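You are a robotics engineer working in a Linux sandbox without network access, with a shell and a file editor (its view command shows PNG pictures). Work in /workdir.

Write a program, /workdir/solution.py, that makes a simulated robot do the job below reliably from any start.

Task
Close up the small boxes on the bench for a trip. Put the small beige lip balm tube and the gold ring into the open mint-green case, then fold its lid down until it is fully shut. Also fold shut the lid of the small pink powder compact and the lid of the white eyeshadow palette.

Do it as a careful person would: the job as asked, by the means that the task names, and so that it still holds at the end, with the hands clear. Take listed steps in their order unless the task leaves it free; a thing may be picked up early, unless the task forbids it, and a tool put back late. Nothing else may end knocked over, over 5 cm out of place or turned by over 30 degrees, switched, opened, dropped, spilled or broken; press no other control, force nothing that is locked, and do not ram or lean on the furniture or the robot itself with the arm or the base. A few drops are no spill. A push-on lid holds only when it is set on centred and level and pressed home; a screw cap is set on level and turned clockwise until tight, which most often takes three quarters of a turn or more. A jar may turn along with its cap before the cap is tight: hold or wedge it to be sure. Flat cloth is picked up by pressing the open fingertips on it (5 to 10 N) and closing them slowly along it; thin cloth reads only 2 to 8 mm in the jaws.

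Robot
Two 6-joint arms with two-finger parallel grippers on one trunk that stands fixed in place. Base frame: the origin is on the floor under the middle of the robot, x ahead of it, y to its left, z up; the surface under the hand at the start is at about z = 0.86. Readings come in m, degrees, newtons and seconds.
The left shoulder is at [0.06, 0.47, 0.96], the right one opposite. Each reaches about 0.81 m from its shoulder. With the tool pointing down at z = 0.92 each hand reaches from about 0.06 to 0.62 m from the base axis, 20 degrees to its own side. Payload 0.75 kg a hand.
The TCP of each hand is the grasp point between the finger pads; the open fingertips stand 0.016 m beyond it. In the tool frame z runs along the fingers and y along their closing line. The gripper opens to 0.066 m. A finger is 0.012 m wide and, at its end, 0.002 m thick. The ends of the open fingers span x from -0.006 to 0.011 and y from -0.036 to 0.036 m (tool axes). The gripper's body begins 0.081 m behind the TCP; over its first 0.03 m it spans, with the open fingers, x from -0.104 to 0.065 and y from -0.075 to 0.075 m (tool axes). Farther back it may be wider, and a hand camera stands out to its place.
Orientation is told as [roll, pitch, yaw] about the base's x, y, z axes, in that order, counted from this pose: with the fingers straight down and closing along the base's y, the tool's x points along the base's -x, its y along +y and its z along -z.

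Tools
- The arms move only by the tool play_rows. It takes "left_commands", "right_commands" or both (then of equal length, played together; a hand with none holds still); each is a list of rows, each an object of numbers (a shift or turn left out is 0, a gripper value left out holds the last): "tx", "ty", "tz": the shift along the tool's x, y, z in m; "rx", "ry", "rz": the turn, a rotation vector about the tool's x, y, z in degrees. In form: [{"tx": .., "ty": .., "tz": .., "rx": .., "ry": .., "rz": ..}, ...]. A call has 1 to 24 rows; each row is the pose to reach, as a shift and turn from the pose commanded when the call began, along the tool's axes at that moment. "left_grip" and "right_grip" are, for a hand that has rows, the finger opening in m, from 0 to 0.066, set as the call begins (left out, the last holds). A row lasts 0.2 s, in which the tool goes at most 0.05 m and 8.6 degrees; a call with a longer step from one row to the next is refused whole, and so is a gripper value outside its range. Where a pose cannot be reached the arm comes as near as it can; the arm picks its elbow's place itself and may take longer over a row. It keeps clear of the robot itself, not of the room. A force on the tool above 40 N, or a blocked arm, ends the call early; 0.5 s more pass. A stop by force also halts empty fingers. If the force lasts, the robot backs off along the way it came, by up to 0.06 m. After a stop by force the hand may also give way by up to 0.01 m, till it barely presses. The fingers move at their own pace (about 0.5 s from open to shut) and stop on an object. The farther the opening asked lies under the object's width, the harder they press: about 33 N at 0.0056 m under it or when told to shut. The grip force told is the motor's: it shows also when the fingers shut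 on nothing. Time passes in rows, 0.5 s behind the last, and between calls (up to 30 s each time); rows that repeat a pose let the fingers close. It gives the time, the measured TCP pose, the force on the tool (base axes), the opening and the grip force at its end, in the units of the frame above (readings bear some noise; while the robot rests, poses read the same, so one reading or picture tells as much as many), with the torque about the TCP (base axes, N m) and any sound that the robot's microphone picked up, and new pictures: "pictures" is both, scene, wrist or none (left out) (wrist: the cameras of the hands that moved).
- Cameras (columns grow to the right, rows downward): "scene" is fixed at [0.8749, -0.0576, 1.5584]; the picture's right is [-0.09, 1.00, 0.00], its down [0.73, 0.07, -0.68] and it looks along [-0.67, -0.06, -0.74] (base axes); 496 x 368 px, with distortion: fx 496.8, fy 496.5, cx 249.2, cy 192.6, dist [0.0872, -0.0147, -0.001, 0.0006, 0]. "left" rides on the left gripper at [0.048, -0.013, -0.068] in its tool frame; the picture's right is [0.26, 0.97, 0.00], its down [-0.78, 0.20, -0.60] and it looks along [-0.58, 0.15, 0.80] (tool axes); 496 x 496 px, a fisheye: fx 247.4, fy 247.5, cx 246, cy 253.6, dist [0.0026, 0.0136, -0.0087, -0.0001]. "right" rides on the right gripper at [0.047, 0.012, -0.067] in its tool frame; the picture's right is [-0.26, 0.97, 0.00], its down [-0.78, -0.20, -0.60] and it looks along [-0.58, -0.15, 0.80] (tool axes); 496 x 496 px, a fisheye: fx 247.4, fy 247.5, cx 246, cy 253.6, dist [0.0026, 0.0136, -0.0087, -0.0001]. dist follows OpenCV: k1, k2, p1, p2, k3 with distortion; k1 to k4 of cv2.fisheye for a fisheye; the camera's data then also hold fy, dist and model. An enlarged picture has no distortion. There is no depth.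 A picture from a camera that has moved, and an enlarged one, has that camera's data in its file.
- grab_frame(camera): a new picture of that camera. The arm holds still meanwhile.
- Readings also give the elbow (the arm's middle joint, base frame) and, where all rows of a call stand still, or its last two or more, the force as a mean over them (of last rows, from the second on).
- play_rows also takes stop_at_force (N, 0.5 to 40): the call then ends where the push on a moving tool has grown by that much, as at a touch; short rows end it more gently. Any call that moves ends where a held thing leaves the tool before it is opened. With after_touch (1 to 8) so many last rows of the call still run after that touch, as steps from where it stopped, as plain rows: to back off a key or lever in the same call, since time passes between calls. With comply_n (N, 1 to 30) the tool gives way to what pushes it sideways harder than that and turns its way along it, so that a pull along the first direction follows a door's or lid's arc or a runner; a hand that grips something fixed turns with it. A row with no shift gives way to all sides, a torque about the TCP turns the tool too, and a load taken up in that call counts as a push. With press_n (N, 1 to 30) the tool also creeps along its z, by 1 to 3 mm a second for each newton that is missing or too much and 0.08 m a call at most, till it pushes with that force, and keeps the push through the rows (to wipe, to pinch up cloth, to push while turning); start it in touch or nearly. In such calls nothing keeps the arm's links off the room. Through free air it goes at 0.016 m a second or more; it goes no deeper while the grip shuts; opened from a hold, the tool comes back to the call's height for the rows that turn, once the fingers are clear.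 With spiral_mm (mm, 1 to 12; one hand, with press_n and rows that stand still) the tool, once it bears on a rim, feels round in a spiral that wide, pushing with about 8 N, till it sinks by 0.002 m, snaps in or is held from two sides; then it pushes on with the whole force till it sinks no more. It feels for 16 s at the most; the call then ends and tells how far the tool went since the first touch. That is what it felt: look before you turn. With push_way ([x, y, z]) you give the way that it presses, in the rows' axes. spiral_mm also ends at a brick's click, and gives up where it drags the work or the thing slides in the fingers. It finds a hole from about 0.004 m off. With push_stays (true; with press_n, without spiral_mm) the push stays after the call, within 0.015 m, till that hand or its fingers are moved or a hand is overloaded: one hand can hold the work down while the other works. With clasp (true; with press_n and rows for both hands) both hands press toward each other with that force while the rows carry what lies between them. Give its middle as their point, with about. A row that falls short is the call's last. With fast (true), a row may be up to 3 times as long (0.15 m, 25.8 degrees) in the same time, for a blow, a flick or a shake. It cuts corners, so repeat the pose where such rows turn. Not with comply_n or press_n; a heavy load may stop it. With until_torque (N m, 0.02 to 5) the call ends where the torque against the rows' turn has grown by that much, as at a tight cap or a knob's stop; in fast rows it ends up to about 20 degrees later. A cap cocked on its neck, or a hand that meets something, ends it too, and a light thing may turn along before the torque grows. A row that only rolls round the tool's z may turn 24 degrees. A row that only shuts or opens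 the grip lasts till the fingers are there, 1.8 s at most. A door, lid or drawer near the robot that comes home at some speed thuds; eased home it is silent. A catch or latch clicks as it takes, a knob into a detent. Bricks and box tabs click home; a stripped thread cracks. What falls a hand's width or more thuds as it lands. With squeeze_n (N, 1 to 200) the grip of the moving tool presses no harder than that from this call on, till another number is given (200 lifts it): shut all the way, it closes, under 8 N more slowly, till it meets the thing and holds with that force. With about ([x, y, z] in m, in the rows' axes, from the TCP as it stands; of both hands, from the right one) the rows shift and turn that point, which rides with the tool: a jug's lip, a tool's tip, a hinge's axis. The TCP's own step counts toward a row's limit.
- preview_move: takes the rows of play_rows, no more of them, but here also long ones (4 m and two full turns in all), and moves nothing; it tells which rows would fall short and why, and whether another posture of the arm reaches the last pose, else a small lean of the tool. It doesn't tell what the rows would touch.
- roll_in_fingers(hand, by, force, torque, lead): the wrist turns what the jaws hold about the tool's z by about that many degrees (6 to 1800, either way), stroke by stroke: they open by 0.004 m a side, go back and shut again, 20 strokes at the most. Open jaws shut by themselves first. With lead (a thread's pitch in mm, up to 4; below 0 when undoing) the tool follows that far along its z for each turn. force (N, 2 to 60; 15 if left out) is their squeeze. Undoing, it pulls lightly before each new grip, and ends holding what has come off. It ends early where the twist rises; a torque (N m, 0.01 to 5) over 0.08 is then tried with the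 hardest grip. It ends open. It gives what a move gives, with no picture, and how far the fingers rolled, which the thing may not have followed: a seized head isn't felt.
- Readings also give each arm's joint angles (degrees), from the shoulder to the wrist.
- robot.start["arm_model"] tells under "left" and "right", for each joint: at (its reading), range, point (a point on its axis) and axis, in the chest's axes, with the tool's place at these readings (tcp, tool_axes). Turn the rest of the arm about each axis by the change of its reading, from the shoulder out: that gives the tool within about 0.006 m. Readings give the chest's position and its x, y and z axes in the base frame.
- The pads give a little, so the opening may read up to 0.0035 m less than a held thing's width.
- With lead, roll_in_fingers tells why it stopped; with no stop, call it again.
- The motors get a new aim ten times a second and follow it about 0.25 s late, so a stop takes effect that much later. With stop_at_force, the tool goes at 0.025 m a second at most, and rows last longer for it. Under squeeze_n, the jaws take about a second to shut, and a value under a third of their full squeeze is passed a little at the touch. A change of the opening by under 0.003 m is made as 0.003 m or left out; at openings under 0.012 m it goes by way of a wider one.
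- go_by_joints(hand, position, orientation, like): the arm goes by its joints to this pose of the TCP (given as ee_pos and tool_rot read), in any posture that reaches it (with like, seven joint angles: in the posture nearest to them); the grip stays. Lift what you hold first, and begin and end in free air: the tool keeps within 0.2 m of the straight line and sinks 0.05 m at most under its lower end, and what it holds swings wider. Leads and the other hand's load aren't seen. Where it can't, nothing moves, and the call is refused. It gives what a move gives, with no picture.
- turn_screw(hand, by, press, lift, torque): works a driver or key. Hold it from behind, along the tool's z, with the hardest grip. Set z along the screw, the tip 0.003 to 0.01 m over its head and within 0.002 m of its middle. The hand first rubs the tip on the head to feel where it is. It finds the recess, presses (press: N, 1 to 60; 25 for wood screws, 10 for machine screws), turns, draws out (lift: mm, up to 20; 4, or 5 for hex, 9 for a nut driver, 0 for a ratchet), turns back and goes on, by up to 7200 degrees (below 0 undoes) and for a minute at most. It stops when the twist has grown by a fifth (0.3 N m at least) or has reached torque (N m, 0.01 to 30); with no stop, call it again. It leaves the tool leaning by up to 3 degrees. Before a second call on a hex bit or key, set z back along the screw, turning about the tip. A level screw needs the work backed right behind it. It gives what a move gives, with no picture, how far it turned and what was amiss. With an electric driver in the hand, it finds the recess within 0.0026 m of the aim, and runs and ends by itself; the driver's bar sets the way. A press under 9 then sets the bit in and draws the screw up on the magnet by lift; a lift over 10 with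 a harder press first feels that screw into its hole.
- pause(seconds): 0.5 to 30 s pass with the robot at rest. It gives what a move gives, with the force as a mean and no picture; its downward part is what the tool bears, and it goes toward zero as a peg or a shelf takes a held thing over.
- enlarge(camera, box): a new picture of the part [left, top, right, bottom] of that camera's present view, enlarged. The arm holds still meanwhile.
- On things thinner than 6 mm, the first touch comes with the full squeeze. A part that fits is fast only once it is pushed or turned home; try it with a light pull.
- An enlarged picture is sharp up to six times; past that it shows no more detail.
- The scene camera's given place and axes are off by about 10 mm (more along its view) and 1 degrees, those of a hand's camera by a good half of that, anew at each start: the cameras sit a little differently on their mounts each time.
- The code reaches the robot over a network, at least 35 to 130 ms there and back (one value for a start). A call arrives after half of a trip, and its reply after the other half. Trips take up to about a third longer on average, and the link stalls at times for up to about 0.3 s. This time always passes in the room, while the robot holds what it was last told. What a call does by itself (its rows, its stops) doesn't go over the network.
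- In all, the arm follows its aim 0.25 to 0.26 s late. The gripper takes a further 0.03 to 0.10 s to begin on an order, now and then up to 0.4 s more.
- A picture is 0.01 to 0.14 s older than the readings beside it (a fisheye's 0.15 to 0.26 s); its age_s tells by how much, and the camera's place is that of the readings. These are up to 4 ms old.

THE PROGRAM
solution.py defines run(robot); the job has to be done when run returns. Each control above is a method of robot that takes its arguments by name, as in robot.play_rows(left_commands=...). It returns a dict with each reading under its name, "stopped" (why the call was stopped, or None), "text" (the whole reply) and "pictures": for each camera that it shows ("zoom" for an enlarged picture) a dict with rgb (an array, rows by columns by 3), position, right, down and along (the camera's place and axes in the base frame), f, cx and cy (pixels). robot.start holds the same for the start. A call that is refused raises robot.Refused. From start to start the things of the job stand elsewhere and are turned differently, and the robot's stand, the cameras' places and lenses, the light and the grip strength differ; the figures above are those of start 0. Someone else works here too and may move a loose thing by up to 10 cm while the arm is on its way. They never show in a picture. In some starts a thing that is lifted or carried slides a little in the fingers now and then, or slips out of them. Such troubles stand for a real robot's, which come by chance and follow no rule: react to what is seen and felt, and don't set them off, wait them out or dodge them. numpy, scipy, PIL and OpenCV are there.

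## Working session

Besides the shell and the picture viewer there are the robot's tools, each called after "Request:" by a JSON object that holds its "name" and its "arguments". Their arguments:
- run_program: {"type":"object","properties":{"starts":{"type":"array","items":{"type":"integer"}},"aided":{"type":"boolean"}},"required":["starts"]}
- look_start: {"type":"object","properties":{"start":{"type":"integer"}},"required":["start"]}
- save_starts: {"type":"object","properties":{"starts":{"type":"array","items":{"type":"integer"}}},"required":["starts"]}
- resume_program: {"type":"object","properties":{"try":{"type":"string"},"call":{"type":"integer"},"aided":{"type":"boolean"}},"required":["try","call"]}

Start 0 reads:
clock: 0.0
left_ee_pos: [0.2885, 0.0367, 1.0846]
left_tool_rot: [0.7, 0.3, -0.1]
left_wrist_force: [0.3, 1.0, -0.6]
left_wrist_torque: [-0.04, 0.01, -0.02]
left_opening: 0.0659
left_finger_force: 0.1
left_joint angles: [62.2, 32.3, 0.0, 37.7, 0.0, 110.8, 62.0]
left_elbow: [0.158, 0.284, 1.1821]
right_ee_pos: [0.3224, -0.266, 1.1083]
right_tool_rot: [-0.2, 0.4, 0.0]
right_wrist_force: [-1.0, -0.5, 1.0]
right_wrist_torque: [0.04, 0.0, 0.0]
right_opening: 0.0659
right_finger_force: 0.1
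right_joint angles: [37.8, -4.2, 0.0, 85.7, 0.1, 99.0, 37.7]
right_elbow: [0.089, -0.4469, 1.2639]
chest position: [-0.0001, -0.0002, 0.9601]
chest axes: [[1.0, -0.0002, 0.0], [0.0002, 1.0, 0.0], [0.0, 0.0, 1.0]]
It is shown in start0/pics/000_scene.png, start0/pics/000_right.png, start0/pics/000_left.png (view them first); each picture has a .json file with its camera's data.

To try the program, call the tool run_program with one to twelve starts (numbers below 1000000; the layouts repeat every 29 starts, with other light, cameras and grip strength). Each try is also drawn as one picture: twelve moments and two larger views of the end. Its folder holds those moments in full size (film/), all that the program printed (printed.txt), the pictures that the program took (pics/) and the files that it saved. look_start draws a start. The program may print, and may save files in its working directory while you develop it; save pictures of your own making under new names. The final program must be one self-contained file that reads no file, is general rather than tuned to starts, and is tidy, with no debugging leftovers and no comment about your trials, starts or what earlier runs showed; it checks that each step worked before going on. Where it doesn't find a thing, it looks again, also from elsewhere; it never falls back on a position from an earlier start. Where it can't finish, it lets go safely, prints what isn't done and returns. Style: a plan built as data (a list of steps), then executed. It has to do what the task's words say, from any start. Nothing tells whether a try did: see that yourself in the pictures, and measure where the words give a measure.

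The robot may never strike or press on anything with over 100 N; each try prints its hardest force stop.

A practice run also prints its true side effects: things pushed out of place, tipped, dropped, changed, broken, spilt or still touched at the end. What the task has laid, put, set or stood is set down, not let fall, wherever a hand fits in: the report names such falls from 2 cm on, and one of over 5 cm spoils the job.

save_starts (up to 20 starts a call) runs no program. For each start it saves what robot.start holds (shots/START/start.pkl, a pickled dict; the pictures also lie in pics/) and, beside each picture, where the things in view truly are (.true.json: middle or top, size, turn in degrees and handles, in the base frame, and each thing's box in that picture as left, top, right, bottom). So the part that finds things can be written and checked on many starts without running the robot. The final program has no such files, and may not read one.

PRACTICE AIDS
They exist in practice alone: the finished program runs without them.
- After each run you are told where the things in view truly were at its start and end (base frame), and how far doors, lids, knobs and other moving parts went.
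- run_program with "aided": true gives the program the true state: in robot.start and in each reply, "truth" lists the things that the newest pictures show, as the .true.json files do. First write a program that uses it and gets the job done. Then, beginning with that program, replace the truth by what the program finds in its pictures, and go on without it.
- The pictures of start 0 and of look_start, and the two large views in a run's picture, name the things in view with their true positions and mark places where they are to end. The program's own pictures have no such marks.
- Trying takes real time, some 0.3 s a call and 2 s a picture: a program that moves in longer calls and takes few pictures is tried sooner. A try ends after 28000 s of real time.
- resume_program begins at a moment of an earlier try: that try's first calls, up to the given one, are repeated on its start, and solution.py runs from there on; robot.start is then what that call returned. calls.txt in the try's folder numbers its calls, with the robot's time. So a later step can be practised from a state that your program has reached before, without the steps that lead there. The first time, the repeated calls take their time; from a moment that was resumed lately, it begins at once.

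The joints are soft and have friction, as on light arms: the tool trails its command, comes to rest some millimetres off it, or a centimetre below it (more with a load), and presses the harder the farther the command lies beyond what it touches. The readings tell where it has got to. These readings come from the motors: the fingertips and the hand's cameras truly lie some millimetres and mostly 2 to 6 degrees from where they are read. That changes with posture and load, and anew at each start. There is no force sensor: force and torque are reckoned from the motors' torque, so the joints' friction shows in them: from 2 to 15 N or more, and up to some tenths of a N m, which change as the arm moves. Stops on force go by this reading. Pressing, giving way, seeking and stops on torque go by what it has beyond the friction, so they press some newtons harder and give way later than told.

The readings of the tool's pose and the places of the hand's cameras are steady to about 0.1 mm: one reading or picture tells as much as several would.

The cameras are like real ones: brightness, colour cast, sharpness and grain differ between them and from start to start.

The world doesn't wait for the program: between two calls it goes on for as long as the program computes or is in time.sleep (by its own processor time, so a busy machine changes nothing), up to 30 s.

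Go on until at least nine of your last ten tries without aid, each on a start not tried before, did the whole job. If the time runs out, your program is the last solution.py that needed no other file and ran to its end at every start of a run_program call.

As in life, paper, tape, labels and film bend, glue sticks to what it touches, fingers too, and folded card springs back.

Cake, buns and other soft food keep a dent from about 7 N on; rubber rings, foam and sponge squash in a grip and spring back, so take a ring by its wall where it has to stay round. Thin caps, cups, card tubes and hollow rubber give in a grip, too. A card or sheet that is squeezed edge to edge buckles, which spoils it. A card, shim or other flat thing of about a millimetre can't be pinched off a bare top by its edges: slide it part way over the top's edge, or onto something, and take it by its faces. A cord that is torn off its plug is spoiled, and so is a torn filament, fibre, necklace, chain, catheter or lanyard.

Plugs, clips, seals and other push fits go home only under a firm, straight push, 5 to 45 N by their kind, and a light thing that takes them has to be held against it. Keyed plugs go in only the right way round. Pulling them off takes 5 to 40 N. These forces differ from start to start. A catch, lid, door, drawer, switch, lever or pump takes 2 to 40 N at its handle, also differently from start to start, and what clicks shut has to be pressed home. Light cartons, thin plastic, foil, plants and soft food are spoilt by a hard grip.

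```bash
cd /workdir; ls -laR . | head -50; cat start0/pics/*.json; nproc; free -g; python3 -c "import cv2, numpy, scipy; print(cv2.__version__, numpy.__version__, scipy.__version__)"; python3 --version; pip list 2>/dev/null
```

```text
.:
total 16
drwxr-xr-x  4 agent agent 4096 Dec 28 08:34 .
drwxr-xr-x 22 root  root  4096 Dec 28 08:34 ..
drwxr-xr-x  2 agent agent 4096 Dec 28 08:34 pics
drwxr-xr-x  3 agent agent 4096 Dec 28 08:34 start0

./pics:
total 8
drwxr-xr-x 2 agent agent 4096 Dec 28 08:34 .
drwxr-xr-x 4 agent agent 4096 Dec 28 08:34 ..

./start0:
total 12
drwxr-xr-x 3 agent agent 4096 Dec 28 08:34 .
drwxr-xr-x 4 agent agent 4096 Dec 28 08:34 ..
drwxr-xr-x 2 agent agent 4096 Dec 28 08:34 pics

./start0/pics:
total 876
drwxr-xr-x 2 agent agent   4096 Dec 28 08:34 .
drwxr-xr-x 3 agent agent   4096 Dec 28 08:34 ..
-rw-r--r-- 1 agent agent    274 Jan  1  1970 000_left.json
-rw-r--r-- 1 agent agent 346033 Jan  1  1970 000_left.png
-rw-r--r-- 1 agent agent    277 Jan  1  1970 000_right.json
-rw-r--r-- 1 agent agent 306684 Jan  1  1970 000_right.png
-rw-r--r-- 1 agent agent    276 Jan  1  1970 000_scene.json
-rw-r--r-- 1 agent agent 218947 Jan  1  1970 000_scene.png
{"position": [0.2415, 0.0241, 1.1529], "right": [-0.2522, 0.9676, 0.0131], "down": [0.7783, 0.1947, 0.5969], "along": [0.575, 0.1606, -0.8022], "f": 247.4, "cx": 246.0, "cy": 253.6, "fy": 247.5, "dist": [0.0026, 0.0136, -0.0087, -0.0001], "model": "fisheye", "age_s": 0.224}{"position": [0.2752, -0.2541, 1.1752], "right": [0.2569, 0.9665, -0.0037], "down": [0.7785, -0.2046, 0.5934], "along": [0.5728, -0.1553, -0.8049], "f": 247.4, "cx": 246.0, "cy": 253.6, "fy": 247.5, "dist": [0.0026, 0.0136, -0.0087, -0.0001], "model": "fisheye", "age_s": 0.19}{"position": [0.8749, -0.0576, 1.5584], "right": [-0.0907, 0.9959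, 0.0], "down": [0.7341, 0.0668, -0.6758], "along": [-0.673, -0.0613, -0.7371], "f": 496.8, "cx": 249.2, "cy": 192.6, "fy": 496.5, "dist": [0.0872, -0.0147, -0.001, 0.0006, 0], "model": "radial", "age_s": 0.091}2
               total        used        free      shared  buff/cache   available
Mem:               3           0           3           0           0           3
Swap:              0           0           0
4.12.0 2.3.5 1.16.1
Python 3.13.15
```

View /workdir/start0/pics/000_scene.png

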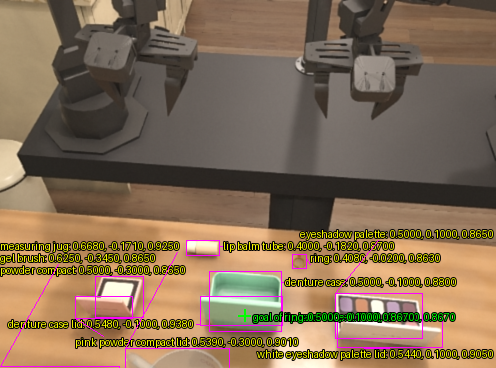

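View /workdir/start0/pics/000_right.png

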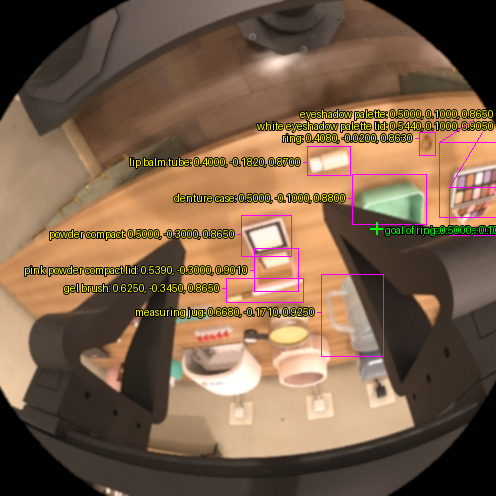

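View /workdir/start0/pics/000_left.png

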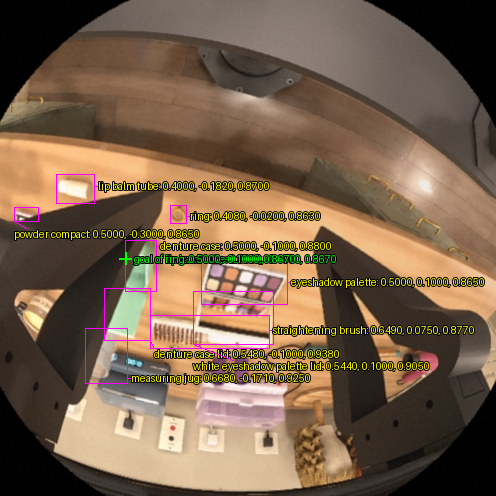

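Request:
{"name": "save_starts", "arguments": {"starts": [0,1,2,3,4,5,6,7,8,9,10,11,12,13,14,15,16,17,18,19]}}

```text
shots/0: start.pkl, pics/000_scene.true.json, pics/000_right.true.json, pics/000_left.true.json
shots/1: start.pkl, pics/000_scene.true.json, pics/000_right.true.json, pics/000_left.true.json
shots/2: start.pkl, pics/000_scene.true.json, pics/000_right.true.json, pics/000_left.true.json
shots/3: start.pkl, pics/000_scene.true.json, pics/000_right.true.json, pics/000_left.true.json
shots/4: start.pkl, pics/000_scene.true.json, pics/000_right.true.json, pics/000_left.true.json
shots/5: start.pkl, pics/000_scene.true.json, pics/000_right.true.json, pics/000_left.true.json
shots/6: start.pkl, pics/000_scene.true.json, pics/000_right.true.json, pics/000_left.true.json
shots/7: start.pkl, pics/000_scene.true.json, pics/000_right.true.json, pics/000_left.true.json
shots/8: start.pkl, pics/000_scene.true.json, pics/000_right.true.json, pics/000_left.true.json
shots/9: start.pkl, pics/000_scene.true.json, pics/000_right.true.json, pics/000_left.true.json
shots/10: start.pkl, pics/000_scene.true.json, pics/000_right.true.json, pics/000_left.true.json
shots/11: start.pkl, pics/000_scene.true.json, pics/000_right.true.json, pics/000_left.true.json
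shots/12: start.pkl, pics/000_scene.true.json, pics/000_right.true.json, pics/000_left.true.json
shots/13: start.pkl, pics/000_scene.true.json, pics/000_right.true.json, pics/000_left.true.json
shots/14: start.pkl, pics/000_scene.true.json, pics/000_right.true.json, pics/000_left.true.json
shots/15: start.pkl, pics/000_scene.true.json, pics/000_right.true.json, pics/000_left.true.json
shots/16: start.pkl, pics/000_scene.true.json, pics/000_right.true.json, pics/000_left.true.json
shots/17: start.pkl, pics/000_scene.true.json, pics/000_right.true.json, pics/000_left.true.json
shots/18: start.pkl, pics/000_scene.true.json, pics/000_right.true.json, pics/000_left.true.json
shots/19: start.pkl, pics/000_scene.true.json, pics/000_right.true.json, pics/000_left.true.json
```

```bash
cd /workdir; ls -R shots/0; cat shots/0/pics/000_scene.true.json; echo; cat shots/0/pics/000_right.true.json; echo; python3 -c "
import pickle
s=pickle.load(open('shots/0/start.pkl','rb'))
for k,v in s.items():
    if k=='pictures':
        for c,p in v.items(): print(c,{a:(b if a!='rgb' else b.shape) for a,b in p.items()})
    else: print(k, v)
"
```

```text
shots/0:
pics
start.pkl

shots/0/pics:
000_left.json
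000_left.png
000_left.true.json
000_right.json
000_right.png
000_right.true.json
000_scene.json
000_scene.png
000_scene.true.json
{"time_s": 0.0, "things": [{"name": "lip balm tube", "centre": [0.4, -0.182, 0.87], "size": [0.052, 0.023, 0.02], "yaw": -90.0, "tilt": 0, "foot_top_z": [0.86, 0.88], "box": [186, 240, 219, 255]}, {"name": "denture case", "centre": [0.5, -0.1, 0.88], "size": [0.105, 0.075, 0.04], "yaw": -90.0, "tilt": 0, "foot_top_z": [0.86, 0.9], "box": [209, 271, 281, 331]}, {"name": "ring", "centre": [0.408, -0.02, 0.863], "size": [0.023, 0.026, 0.006], "yaw": -90.0, "tilt": 0, "foot_top_z": [0.86, 0.866], "box": [292, 254, 306, 268]}, {"name": "denture case lid", "centre": [0.548, -0.1, 0.938], "handles": [[0.555, -0.1, 0.976]], "moves": "turns", "axis": [0.0, 1.0, 0.0], "pivot": [0.538, -0.1, 0.9], "now": 100.0, "shut_open": [0.0, 105.0], "box": [200, 296, 282, 325]}, {"name": "pink powder compact lid", "centre": [0.539, -0.3, 0.901], "handles": [[0.545, -0.3, 0.932]], "moves": "turns", "axis": [0.0, 1.0, 0.0], "pivot": [0.531, -0.3, 0.87], "now": 100.0, "shut_open": [0.0, 115.0], "box": [75, 296, 132, 318]}, {"name": "white eyeshadow palette lid", "centre": [0.544, 0.1, 0.905], "handles": [[0.55, 0.1, 0.94]], "moves": "turns", "axis": [0.0, 1.0, 0.0], "pivot": [0.535, 0.1, 0.87], "now": 100.0, "shut_open": [0.0, 115.0], "box": [337, 319, 442, 347]}, {"name": "powder compact", "centre": [0.5, -0.3, 0.865], "size": [0.066, 0.062, 0.01], "yaw": -90.0, "tilt": 0, "foot_top_z": [0.86, 0.87], "box": [95, 276, 143, 317]}, {"name": "eyeshadow palette", "centre": [0.5, 0.1, 0.865], "size": [0.125, 0.07, 0.01], "yaw": -90.0, "tilt": 0, "foot_top_z": [0.86, 0.87], "box": [335, 293, 422, 338]}, {"name": "gel brush", "centre": [0.625, -0.345, 0.865], "size": [0.16, 0.011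, 0.015], "yaw": -86.0, "tilt": 1, "foot_top_z": [0.856, 0.875], "box": [-2, 366, 119, 381]}, {"name": "measuring jug", "centre": [0.668, -0.171, 0.925], "size": [0.147, 0.1, 0.13], "yaw": -120.0, "tilt": 0, "foot_top_z": [0.86, 0.99], "handles": [[0.636, -0.226, 0.935]], "box": [125, 348, 229, 386]}, {"name": "straightening brush", "centre": [0.649, 0.075, 0.877], "size": [0.24, 0.052, 0.035], "yaw": -84.0, "tilt": 0, "foot_top_z": [0.86, 0.895], "handles": [[0.642, 0.144, 0.873]]}]}
{"time_s": 0.0, "things": [{"name": "lip balm tube", "centre": [0.4, -0.182, 0.87], "size": [0.052, 0.023, 0.02], "yaw": -90.0, "tilt": 0, "foot_top_z": [0.86, 0.88], "box": [307, 146, 350, 175]}, {"name": "denture case", "centre": [0.5, -0.1, 0.88], "size": [0.105, 0.075, 0.04], "yaw": -90.0, "tilt": 0, "foot_top_z": [0.86, 0.9], "box": [352, 174, 426, 224]}, {"name": "ring", "centre": [0.408, -0.02, 0.863], "size": [0.023, 0.026, 0.006], "yaw": -90.0, "tilt": 0, "foot_top_z": [0.86, 0.866], "box": [419, 132, 435, 155]}, {"name": "denture case lid", "centre": [0.548, -0.1, 0.938], "handles": [[0.555, -0.1, 0.976]], "moves": "turns", "axis": [0.0, 1.0, 0.0], "pivot": [0.538, -0.1, 0.9], "now": 100.0, "shut_open": [0.0, 105.0]}, {"name": "pink powder compact lid", "centre": [0.539, -0.3, 0.901], "handles": [[0.545, -0.3, 0.932]], "moves": "turns", "axis": [0.0, 1.0, 0.0], "pivot": [0.531, -0.3, 0.87], "now": 100.0, "shut_open": [0.0, 115.0], "box": [254, 248, 298, 291]}, {"name": "white eyeshadow palette lid", "centre": [0.544, 0.1, 0.905], "handles": [[0.55, 0.1, 0.94]], "moves": "turns", "axis": [0.0, 1.0, 0.0], "pivot": [0.535, 0.1, 0.87], "now": 100.0, "shut_open": [0.0, 115.0], "box": [449, 187, 516, 235]}, {"name": "powder compact", "centre": [0.5, -0.3, 0.865], "size": [0.066, 0.062,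 0.01], "yaw": -90.0, "tilt": 0, "foot_top_z": [0.86, 0.87], "box": [241, 215, 291, 256]}, {"name": "eyeshadow palette", "centre": [0.5, 0.1, 0.865], "size": [0.125, 0.07, 0.01], "yaw": -90.0, "tilt": 0, "foot_top_z": [0.86, 0.87], "box": [439, 142, 508, 217]}, {"name": "gel brush", "centre": [0.625, -0.345, 0.865], "size": [0.16, 0.011, 0.015], "yaw": -86.0, "tilt": 1, "foot_top_z": [0.856, 0.875], "box": [226, 278, 303, 302]}, {"name": "measuring jug", "centre": [0.668, -0.171, 0.925], "size": [0.147, 0.1, 0.13], "yaw": -120.0, "tilt": 0, "foot_top_z": [0.86, 0.99], "handles": [[0.636, -0.226, 0.935]], "box": [321, 274, 383, 356]}, {"name": "straightening brush", "centre": [0.649, 0.075, 0.877], "size": [0.24, 0.052, 0.035], "yaw": -84.0, "tilt": 0, "foot_top_z": [0.86, 0.895], "handles": [[0.642, 0.144, 0.873]]}]}
stopped None
text clock: 0.0
left_ee_pos: [0.2885, 0.0367, 1.0846]
left_tool_rot: [0.7, 0.3, -0.1]
left_wrist_force: [0.3, 1.0, -0.6]
left_wrist_torque: [-0.04, 0.01, -0.02]
left_opening: 0.0659
left_finger_force: 0.1
left_joint angles: [62.2, 32.3, 0.0, 37.7, 0.0, 110.8, 62.0]
left_elbow: [0.158, 0.284, 1.1821]
right_ee_pos: [0.3224, -0.266, 1.1083]
right_tool_rot: [-0.2, 0.4, 0.0]
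right_wrist_force: [-1.0, -0.5, 1.0]
right_wrist_torque: [0.04, 0.0, 0.0]
right_opening: 0.0659
right_finger_force: 0.1
right_joint angles: [37.8, -4.2, 0.0, 85.7, 0.1, 99.0, 37.7]
right_elbow: [0.089, -0.4469, 1.2639]
chest position: [-0.0001, -0.0002, 0.9601]
chest axes: [[1.0, -0.0002, 0.0], [0.0002, 1.0, 0.0], [0.0, 0.0, 1.0]]
clock 0.0
left_ee_pos [0.2885, 0.0367, 1.0846]
left_tool_rot [0.7, 0.3, -0.1]
left_wrist_force [0.3, 1.0, -0.6]
left_wrist_torque [-0.04, 0.01, -0.02]
left_opening 0.0659
left_finger_force 0.1
left_joint angles [62.2, 32.3, 0.0, 37.7, 0.0, 110.8, 62.0]
left_elbow [0.158, 0.284, 1.1821]
right_ee_pos [0.3224, -0.266, 1.1083]
right_tool_rot [-0.2, 0.4, 0.0]
right_wrist_force [-1.0, -0.5, 1.0]
right_wrist_torque [0.04, 0.0, 0.0]
right_opening 0.0659
right_finger_force 0.1
right_joint angles [37.8, -4.2, 0.0, 85.7, 0.1, 99.0, 37.7]
right_elbow [0.089, -0.4469, 1.2639]
chest position [-0.0001, -0.0002, 0.9601]
chest axes [[1.0, -0.0002, 0.0], [0.0002, 1.0, 0.0], [0.0, 0.0, 1.0]]
scene {'position': array([ 0.8749, -0.0576,  1.5584]), 'right': array([-0.0907,  0.9959,  0.    ]), 'down': array([ 0.7341,  0.0668, -0.6758]), 'along': array([-0.673 , -0.0613, -0.7371]), 'f': 496.8, 'cx': 249.2, 'cy': 192.6, 'fy': 496.5, 'dist': array([ 0.0872, -0.0147, -0.001 ,  0.0006,  0.    ]), 'model': 'radial', 'age_s': 0.091, 'rgb': (368, 496, 3)}
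right {'position': array([ 0.2752, -0.2541,  1.1752]), 'right': array([ 0.2569,  0.9665, -0.0037]), 'down': array([ 0.7785, -0.2046,  0.5934]), 'along': array([ 0.5728, -0.1553, -0.8049]), 'f': 247.4, 'cx': 246.0, 'cy': 253.6, 'fy': 247.5, 'dist': array([ 0.0026,  0.0136, -0.0087, -0.0001]), 'model': 'fisheye', 'age_s': 0.19, 'rgb': (496, 496, 3)}
left {'position': array([0.2415, 0.0241, 1.1529]), 'right': array([-0.2522,  0.9676,  0.0131]), 'down': array([0.7783, 0.1947, 0.5969]), 'along': array([ 0.575 ,  0.1606, -0.8022]), 'f': 247.4, 'cx': 246.0, 'cy': 253.6, 'fy': 247.5, 'dist': array([ 0.0026,  0.0136, -0.0087, -0.0001]), 'model': 'fisheye', 'age_s': 0.224, 'rgb': (496, 496, 3)}
arm_model {'left': {'at': [62.21, 32.26, 0.0, 37.72, -0.03, 110.79, 62.03], 'range': [[-175.0, 175.0], [-104.0, 70.0], [0.0, 0.0], [2.0, 178.0], [-175.0, 175.0], [-105.0, 126.0], [-175.0, 175.0]], 'point': [[0.06, 0.47, -0.0481], [0.06, 0.47, 0.0], [0.06, 0.47, 0.0], [0.1581, 0.2838, 0.2219], [0.2458, 0.1175, 0.2903], [0.2896, 0.0344, 0.3246], [0.289, 0.0357, 0.2198]], 'axis': [[0.0, 0.0, -1.0], [0.8847, 0.4663, 0.0], [0.0, 0.0, 0.0], [0.8847, 0.4663, 0.0], [-0.4381, 0.8312, -0.3423], [0.8846, 0.4664, 0.0005], [0.0059, -0.0122, 0.9999]], 'slides': [False, False, False, False, False, False, False], 'tcp': [0.2885, 0.0368, 0.1248], 'tool_axes': [[-1.0, 0.0022, 0.0051], [0.0022, 0.9999, 0.0122], [-0.0051, 0.0122, -0.9999]]}, 'right': {'at': [37.79, -4.24, 0.0, 85.72, 0.12, 98.98, 37.7], 'range': [[-175.0, 175.0], [-104.0, 70.0], [0.0, 0.0], [2.0, 178.0], [-175.0, 175.0], [-105.0, 126.0], [-175.0, 175.0]], 'point': [[0.06, -0.47, -0.048], [0.06, -0.47, 0.0], [0.06, -0.47, 0.0], [0.0894, -0.4472, 0.3036], [0.2457, -0.326, 0.3332], [0.3239, -0.2654, 0.348], [0.3231, -0.2658, 0.2433]], 'axis': [[0.0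, 0.0, 1.0], [-0.6127, 0.7903, 0.0], [0.0, 0.0, 0.0], [-0.6127, 0.7903, 0.0], [0.7816, 0.606, 0.1482], [-0.613, 0.7901, 0.0021], [-0.0077, -0.0033, -1.0]], 'slides': [False, False, False, False, False, False, False], 'tcp': [0.3224, -0.2661, 0.1483], 'tool_axes': [[-1.0, -0.001, 0.0069], [-0.0011, 1.0, -0.0033], [-0.0069, -0.0033, -1.0]]}}
```

Request:
{"name": "save_starts", "arguments": {"starts": [20,21,22,23,24,25,26,27,28,29,30,31,32,33,34,35,36,37,38,39]}}

```text
shots/20: start.pkl, pics/000_scene.true.json, pics/000_right.true.json, pics/000_left.true.json
shots/21: start.pkl, pics/000_scene.true.json, pics/000_right.true.json, pics/000_left.true.json
shots/22: start.pkl, pics/000_scene.true.json, pics/000_right.true.json, pics/000_left.true.json
shots/23: start.pkl, pics/000_scene.true.json, pics/000_right.true.json, pics/000_left.true.json
shots/24: start.pkl, pics/000_scene.true.json, pics/000_right.true.json, pics/000_left.true.json
shots/25: start.pkl, pics/000_scene.true.json, pics/000_right.true.json, pics/000_left.true.json
shots/26: start.pkl, pics/000_scene.true.json, pics/000_right.true.json, pics/000_left.true.json
shots/27: start.pkl, pics/000_scene.true.json, pics/000_right.true.json, pics/000_left.true.json
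shots/28: start.pkl, pics/000_scene.true.json, pics/000_right.true.json, pics/000_left.true.json
shots/29: start.pkl, pics/000_scene.true.json, pics/000_right.true.json, pics/000_left.true.json
shots/30: start.pkl, pics/000_scene.true.json, pics/000_right.true.json, pics/000_left.true.json
shots/31: start.pkl, pics/000_scene.true.json, pics/000_right.true.json, pics/000_left.true.json
shots/32: start.pkl, pics/000_scene.true.json, pics/000_right.true.json, pics/000_left.true.json
shots/33: start.pkl, pics/000_scene.true.json, pics/000_right.true.json, pics/000_left.true.json
shots/34: start.pkl, pics/000_scene.true.json, pics/000_right.true.json, pics/000_left.true.json
shots/35: start.pkl, pics/000_scene.true.json, pics/000_right.true.json, pics/000_left.true.json
shots/36: start.pkl, pics/000_scene.true.json, pics/000_right.true.json, pics/000_left.true.json
shots/37: start.pkl, pics/000_scene.true.json, pics/000_right.true.json, pics/000_left.true.json
shots/38: start.pkl, pics/000_scene.true.json, pics/000_right.true.json, pics/000_left.true.json
shots/39: start.pkl, pics/000_scene.true.json, pics/000_right.true.json, pics/000_left.true.json
```

```bash
cd /workdir; mkdir -p dev; cat > dev/lay.py <<'E'
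import json,pickle,sys,glob
import numpy as np
def things(s):
    d={}
    for c in ['scene','left','right']:
        for t in json.load(open(f'shots/{s}/pics/000_{c}.true.json'))['things']:
            d.setdefault(t['name'],t)
    return d
if __name__=='__main__':
  for s in range(40):
    d=things(s); st=pickle.load(open(f'shots/{s}/start.pkl','rb'))
    print('==',s,'L',st['left_ee_pos'],'R',st['right_ee_pos'],'cam',st['pictures']['scene']['position'],st['pictures']['scene']['f'])
    for n,t in d.items():
        if 'pivot' in t: print('    ',n,t['pivot'],t['axis'],t['now'],t['shut_open'],t['handles'])
        else: print('    ',n,t['centre'],t['size'],t['yaw'],t['tilt'],t['foot_top_z'])
E
python3 dev/lay.py | head -230
```

```text
== 0 L [0.2885, 0.0367, 1.0846] R [0.3224, -0.266, 1.1083] cam [ 0.8749 -0.0576  1.5584] 496.8
     lip balm tube [0.4, -0.182, 0.87] [0.052, 0.023, 0.02] -90.0 0 [0.86, 0.88]
     denture case [0.5, -0.1, 0.88] [0.105, 0.075, 0.04] -90.0 0 [0.86, 0.9]
     ring [0.408, -0.02, 0.863] [0.023, 0.026, 0.006] -90.0 0 [0.86, 0.866]
     denture case lid [0.538, -0.1, 0.9] [0.0, 1.0, 0.0] 100.0 [0.0, 105.0] [[0.555, -0.1, 0.976]]
     pink powder compact lid [0.531, -0.3, 0.87] [0.0, 1.0, 0.0] 100.0 [0.0, 115.0] [[0.545, -0.3, 0.932]]
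     white eyeshadow palette lid [0.535, 0.1, 0.87] [0.0, 1.0, 0.0] 100.0 [0.0, 115.0] [[0.55, 0.1, 0.94]]
     powder compact [0.5, -0.3, 0.865] [0.066, 0.062, 0.01] -90.0 0 [0.86, 0.87]
     eyeshadow palette [0.5, 0.1, 0.865] [0.125, 0.07, 0.01] -90.0 0 [0.86, 0.87]
     gel brush [0.625, -0.345, 0.865] [0.16, 0.011, 0.015] -86.0 1 [0.856, 0.875]
     measuring jug [0.668, -0.171, 0.925] [0.147, 0.1, 0.13] -120.0 0 [0.86, 0.99]
     straightening brush [0.649, 0.075, 0.877] [0.24, 0.052, 0.035] -84.0 0 [0.86, 0.895]
== 1 L [0.2853, 0.0526, 1.0853] R [0.3797, -0.3198, 1.0876] cam [-0.3435 -0.366   1.4311] 498.1
     lip balm tube [0.25, -0.182, 0.87] [0.052, 0.023, 0.02] -90.0 0 [0.86, 0.88]
     denture case [0.35, -0.1, 0.88] [0.105, 0.075, 0.04] -90.0 0 [0.86, 0.9]
     ring [0.258, -0.02, 0.863] [0.023, 0.026, 0.006] -90.0 0 [0.86, 0.866]
     denture case lid [0.388, -0.1, 0.9] [0.0, 1.0, 0.0] 100.0 [0.0, 105.0] [[0.405, -0.1, 0.976]]
     pink powder compact lid [0.381, -0.3, 0.87] [0.0, 1.0, 0.0] 100.0 [0.0, 115.0] [[0.395, -0.3, 0.932]]
     white eyeshadow palette lid [0.385, 0.1, 0.87] [0.0, 1.0, 0.0] 100.0 [0.0, 115.0] [[0.4, 0.1, 0.94]]
     powder compact [0.35, -0.3, 0.865] [0.066, 0.062, 0.01] -90.0 0 [0.86, 0.87]
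     eyeshadow palette [0.35, 0.1, 0.865] [0.125, 0.07, 0.01] -90.0 0 [0.86, 0.87]
     gel brush [0.475, -0.345, 0.865] [0.16, 0.011, 0.015] -86.0 1 [0.856, 0.875]
     measuring jug [0.518, -0.171, 0.925] [0.147, 0.1, 0.13] -120.0 0 [0.86, 0.99]
     honey wax tin [0.571, -0.344, 0.89] [0.139, 0.088, 0.061] -110.0 0 [0.86, 0.921]
     straightening brush [0.499, 0.075, 0.877] [0.24, 0.052, 0.035] -84.0 0 [0.86, 0.895]
     nail tip stand [0.5, -0.52, 0.873] [0.1, 0.024, 0.026] -90.0 0 [0.86, 0.886]
     nail gel pot [0.63, -0.425, 0.871] [0.036, 0.036, 0.022] -90.0 0 [0.86, 0.882]Traceback (most recent call last):
  File "/workdir/dev/lay.py", line 14, in <module>
    if 'pivot' in t: print('    ',n,t['pivot'],t['axis'],t['now'],t['shut_open'],t['handles'])
                                                                                 ~^^^^^^^^^^^
KeyError: 'handles'
```

```bash
cd /workdir; cat > dev/mont.py <<'E'
import sys,cv2,numpy as np
def mont(files,cols,out,scale=1.0,labels=None):
    ims=[cv2.imread(f) if isinstance(f,str) else f for f in files]
    ims=[cv2.resize(i,None,fx=scale,fy=scale,interpolation=cv2.INTER_AREA if scale<1 else cv2.INTER_CUBIC) for i in ims]
    h=max(i.shape[0] for i in ims); w=max(i.shape[1] for i in ims)
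    rows=(len(ims)+cols-1)//cols
    M=np.zeros((rows*h,cols*w,3),np.uint8)
    for k,i in enumerate(ims):
        r,c=divmod(k,cols); M[r*h:r*h+i.shape[0],c*w:c*w+i.shape[1]]=i
        if labels: cv2.putText(M,str(labels[k]),(c*w+4,r*h+16),0,0.55,(0,255,255),2)
    cv2.imwrite(out,M)
if __name__=='__main__':
    for j,rg in enumerate([range(0,12),range(12,24),range(24,36)]):
        mont([f'shots/{s}/pics/000_scene.png' for s in rg],4,f'dev/scene{j}.png',1.0,list(rg))
E
python3 dev/mont.py
```

```text
(no output)
```

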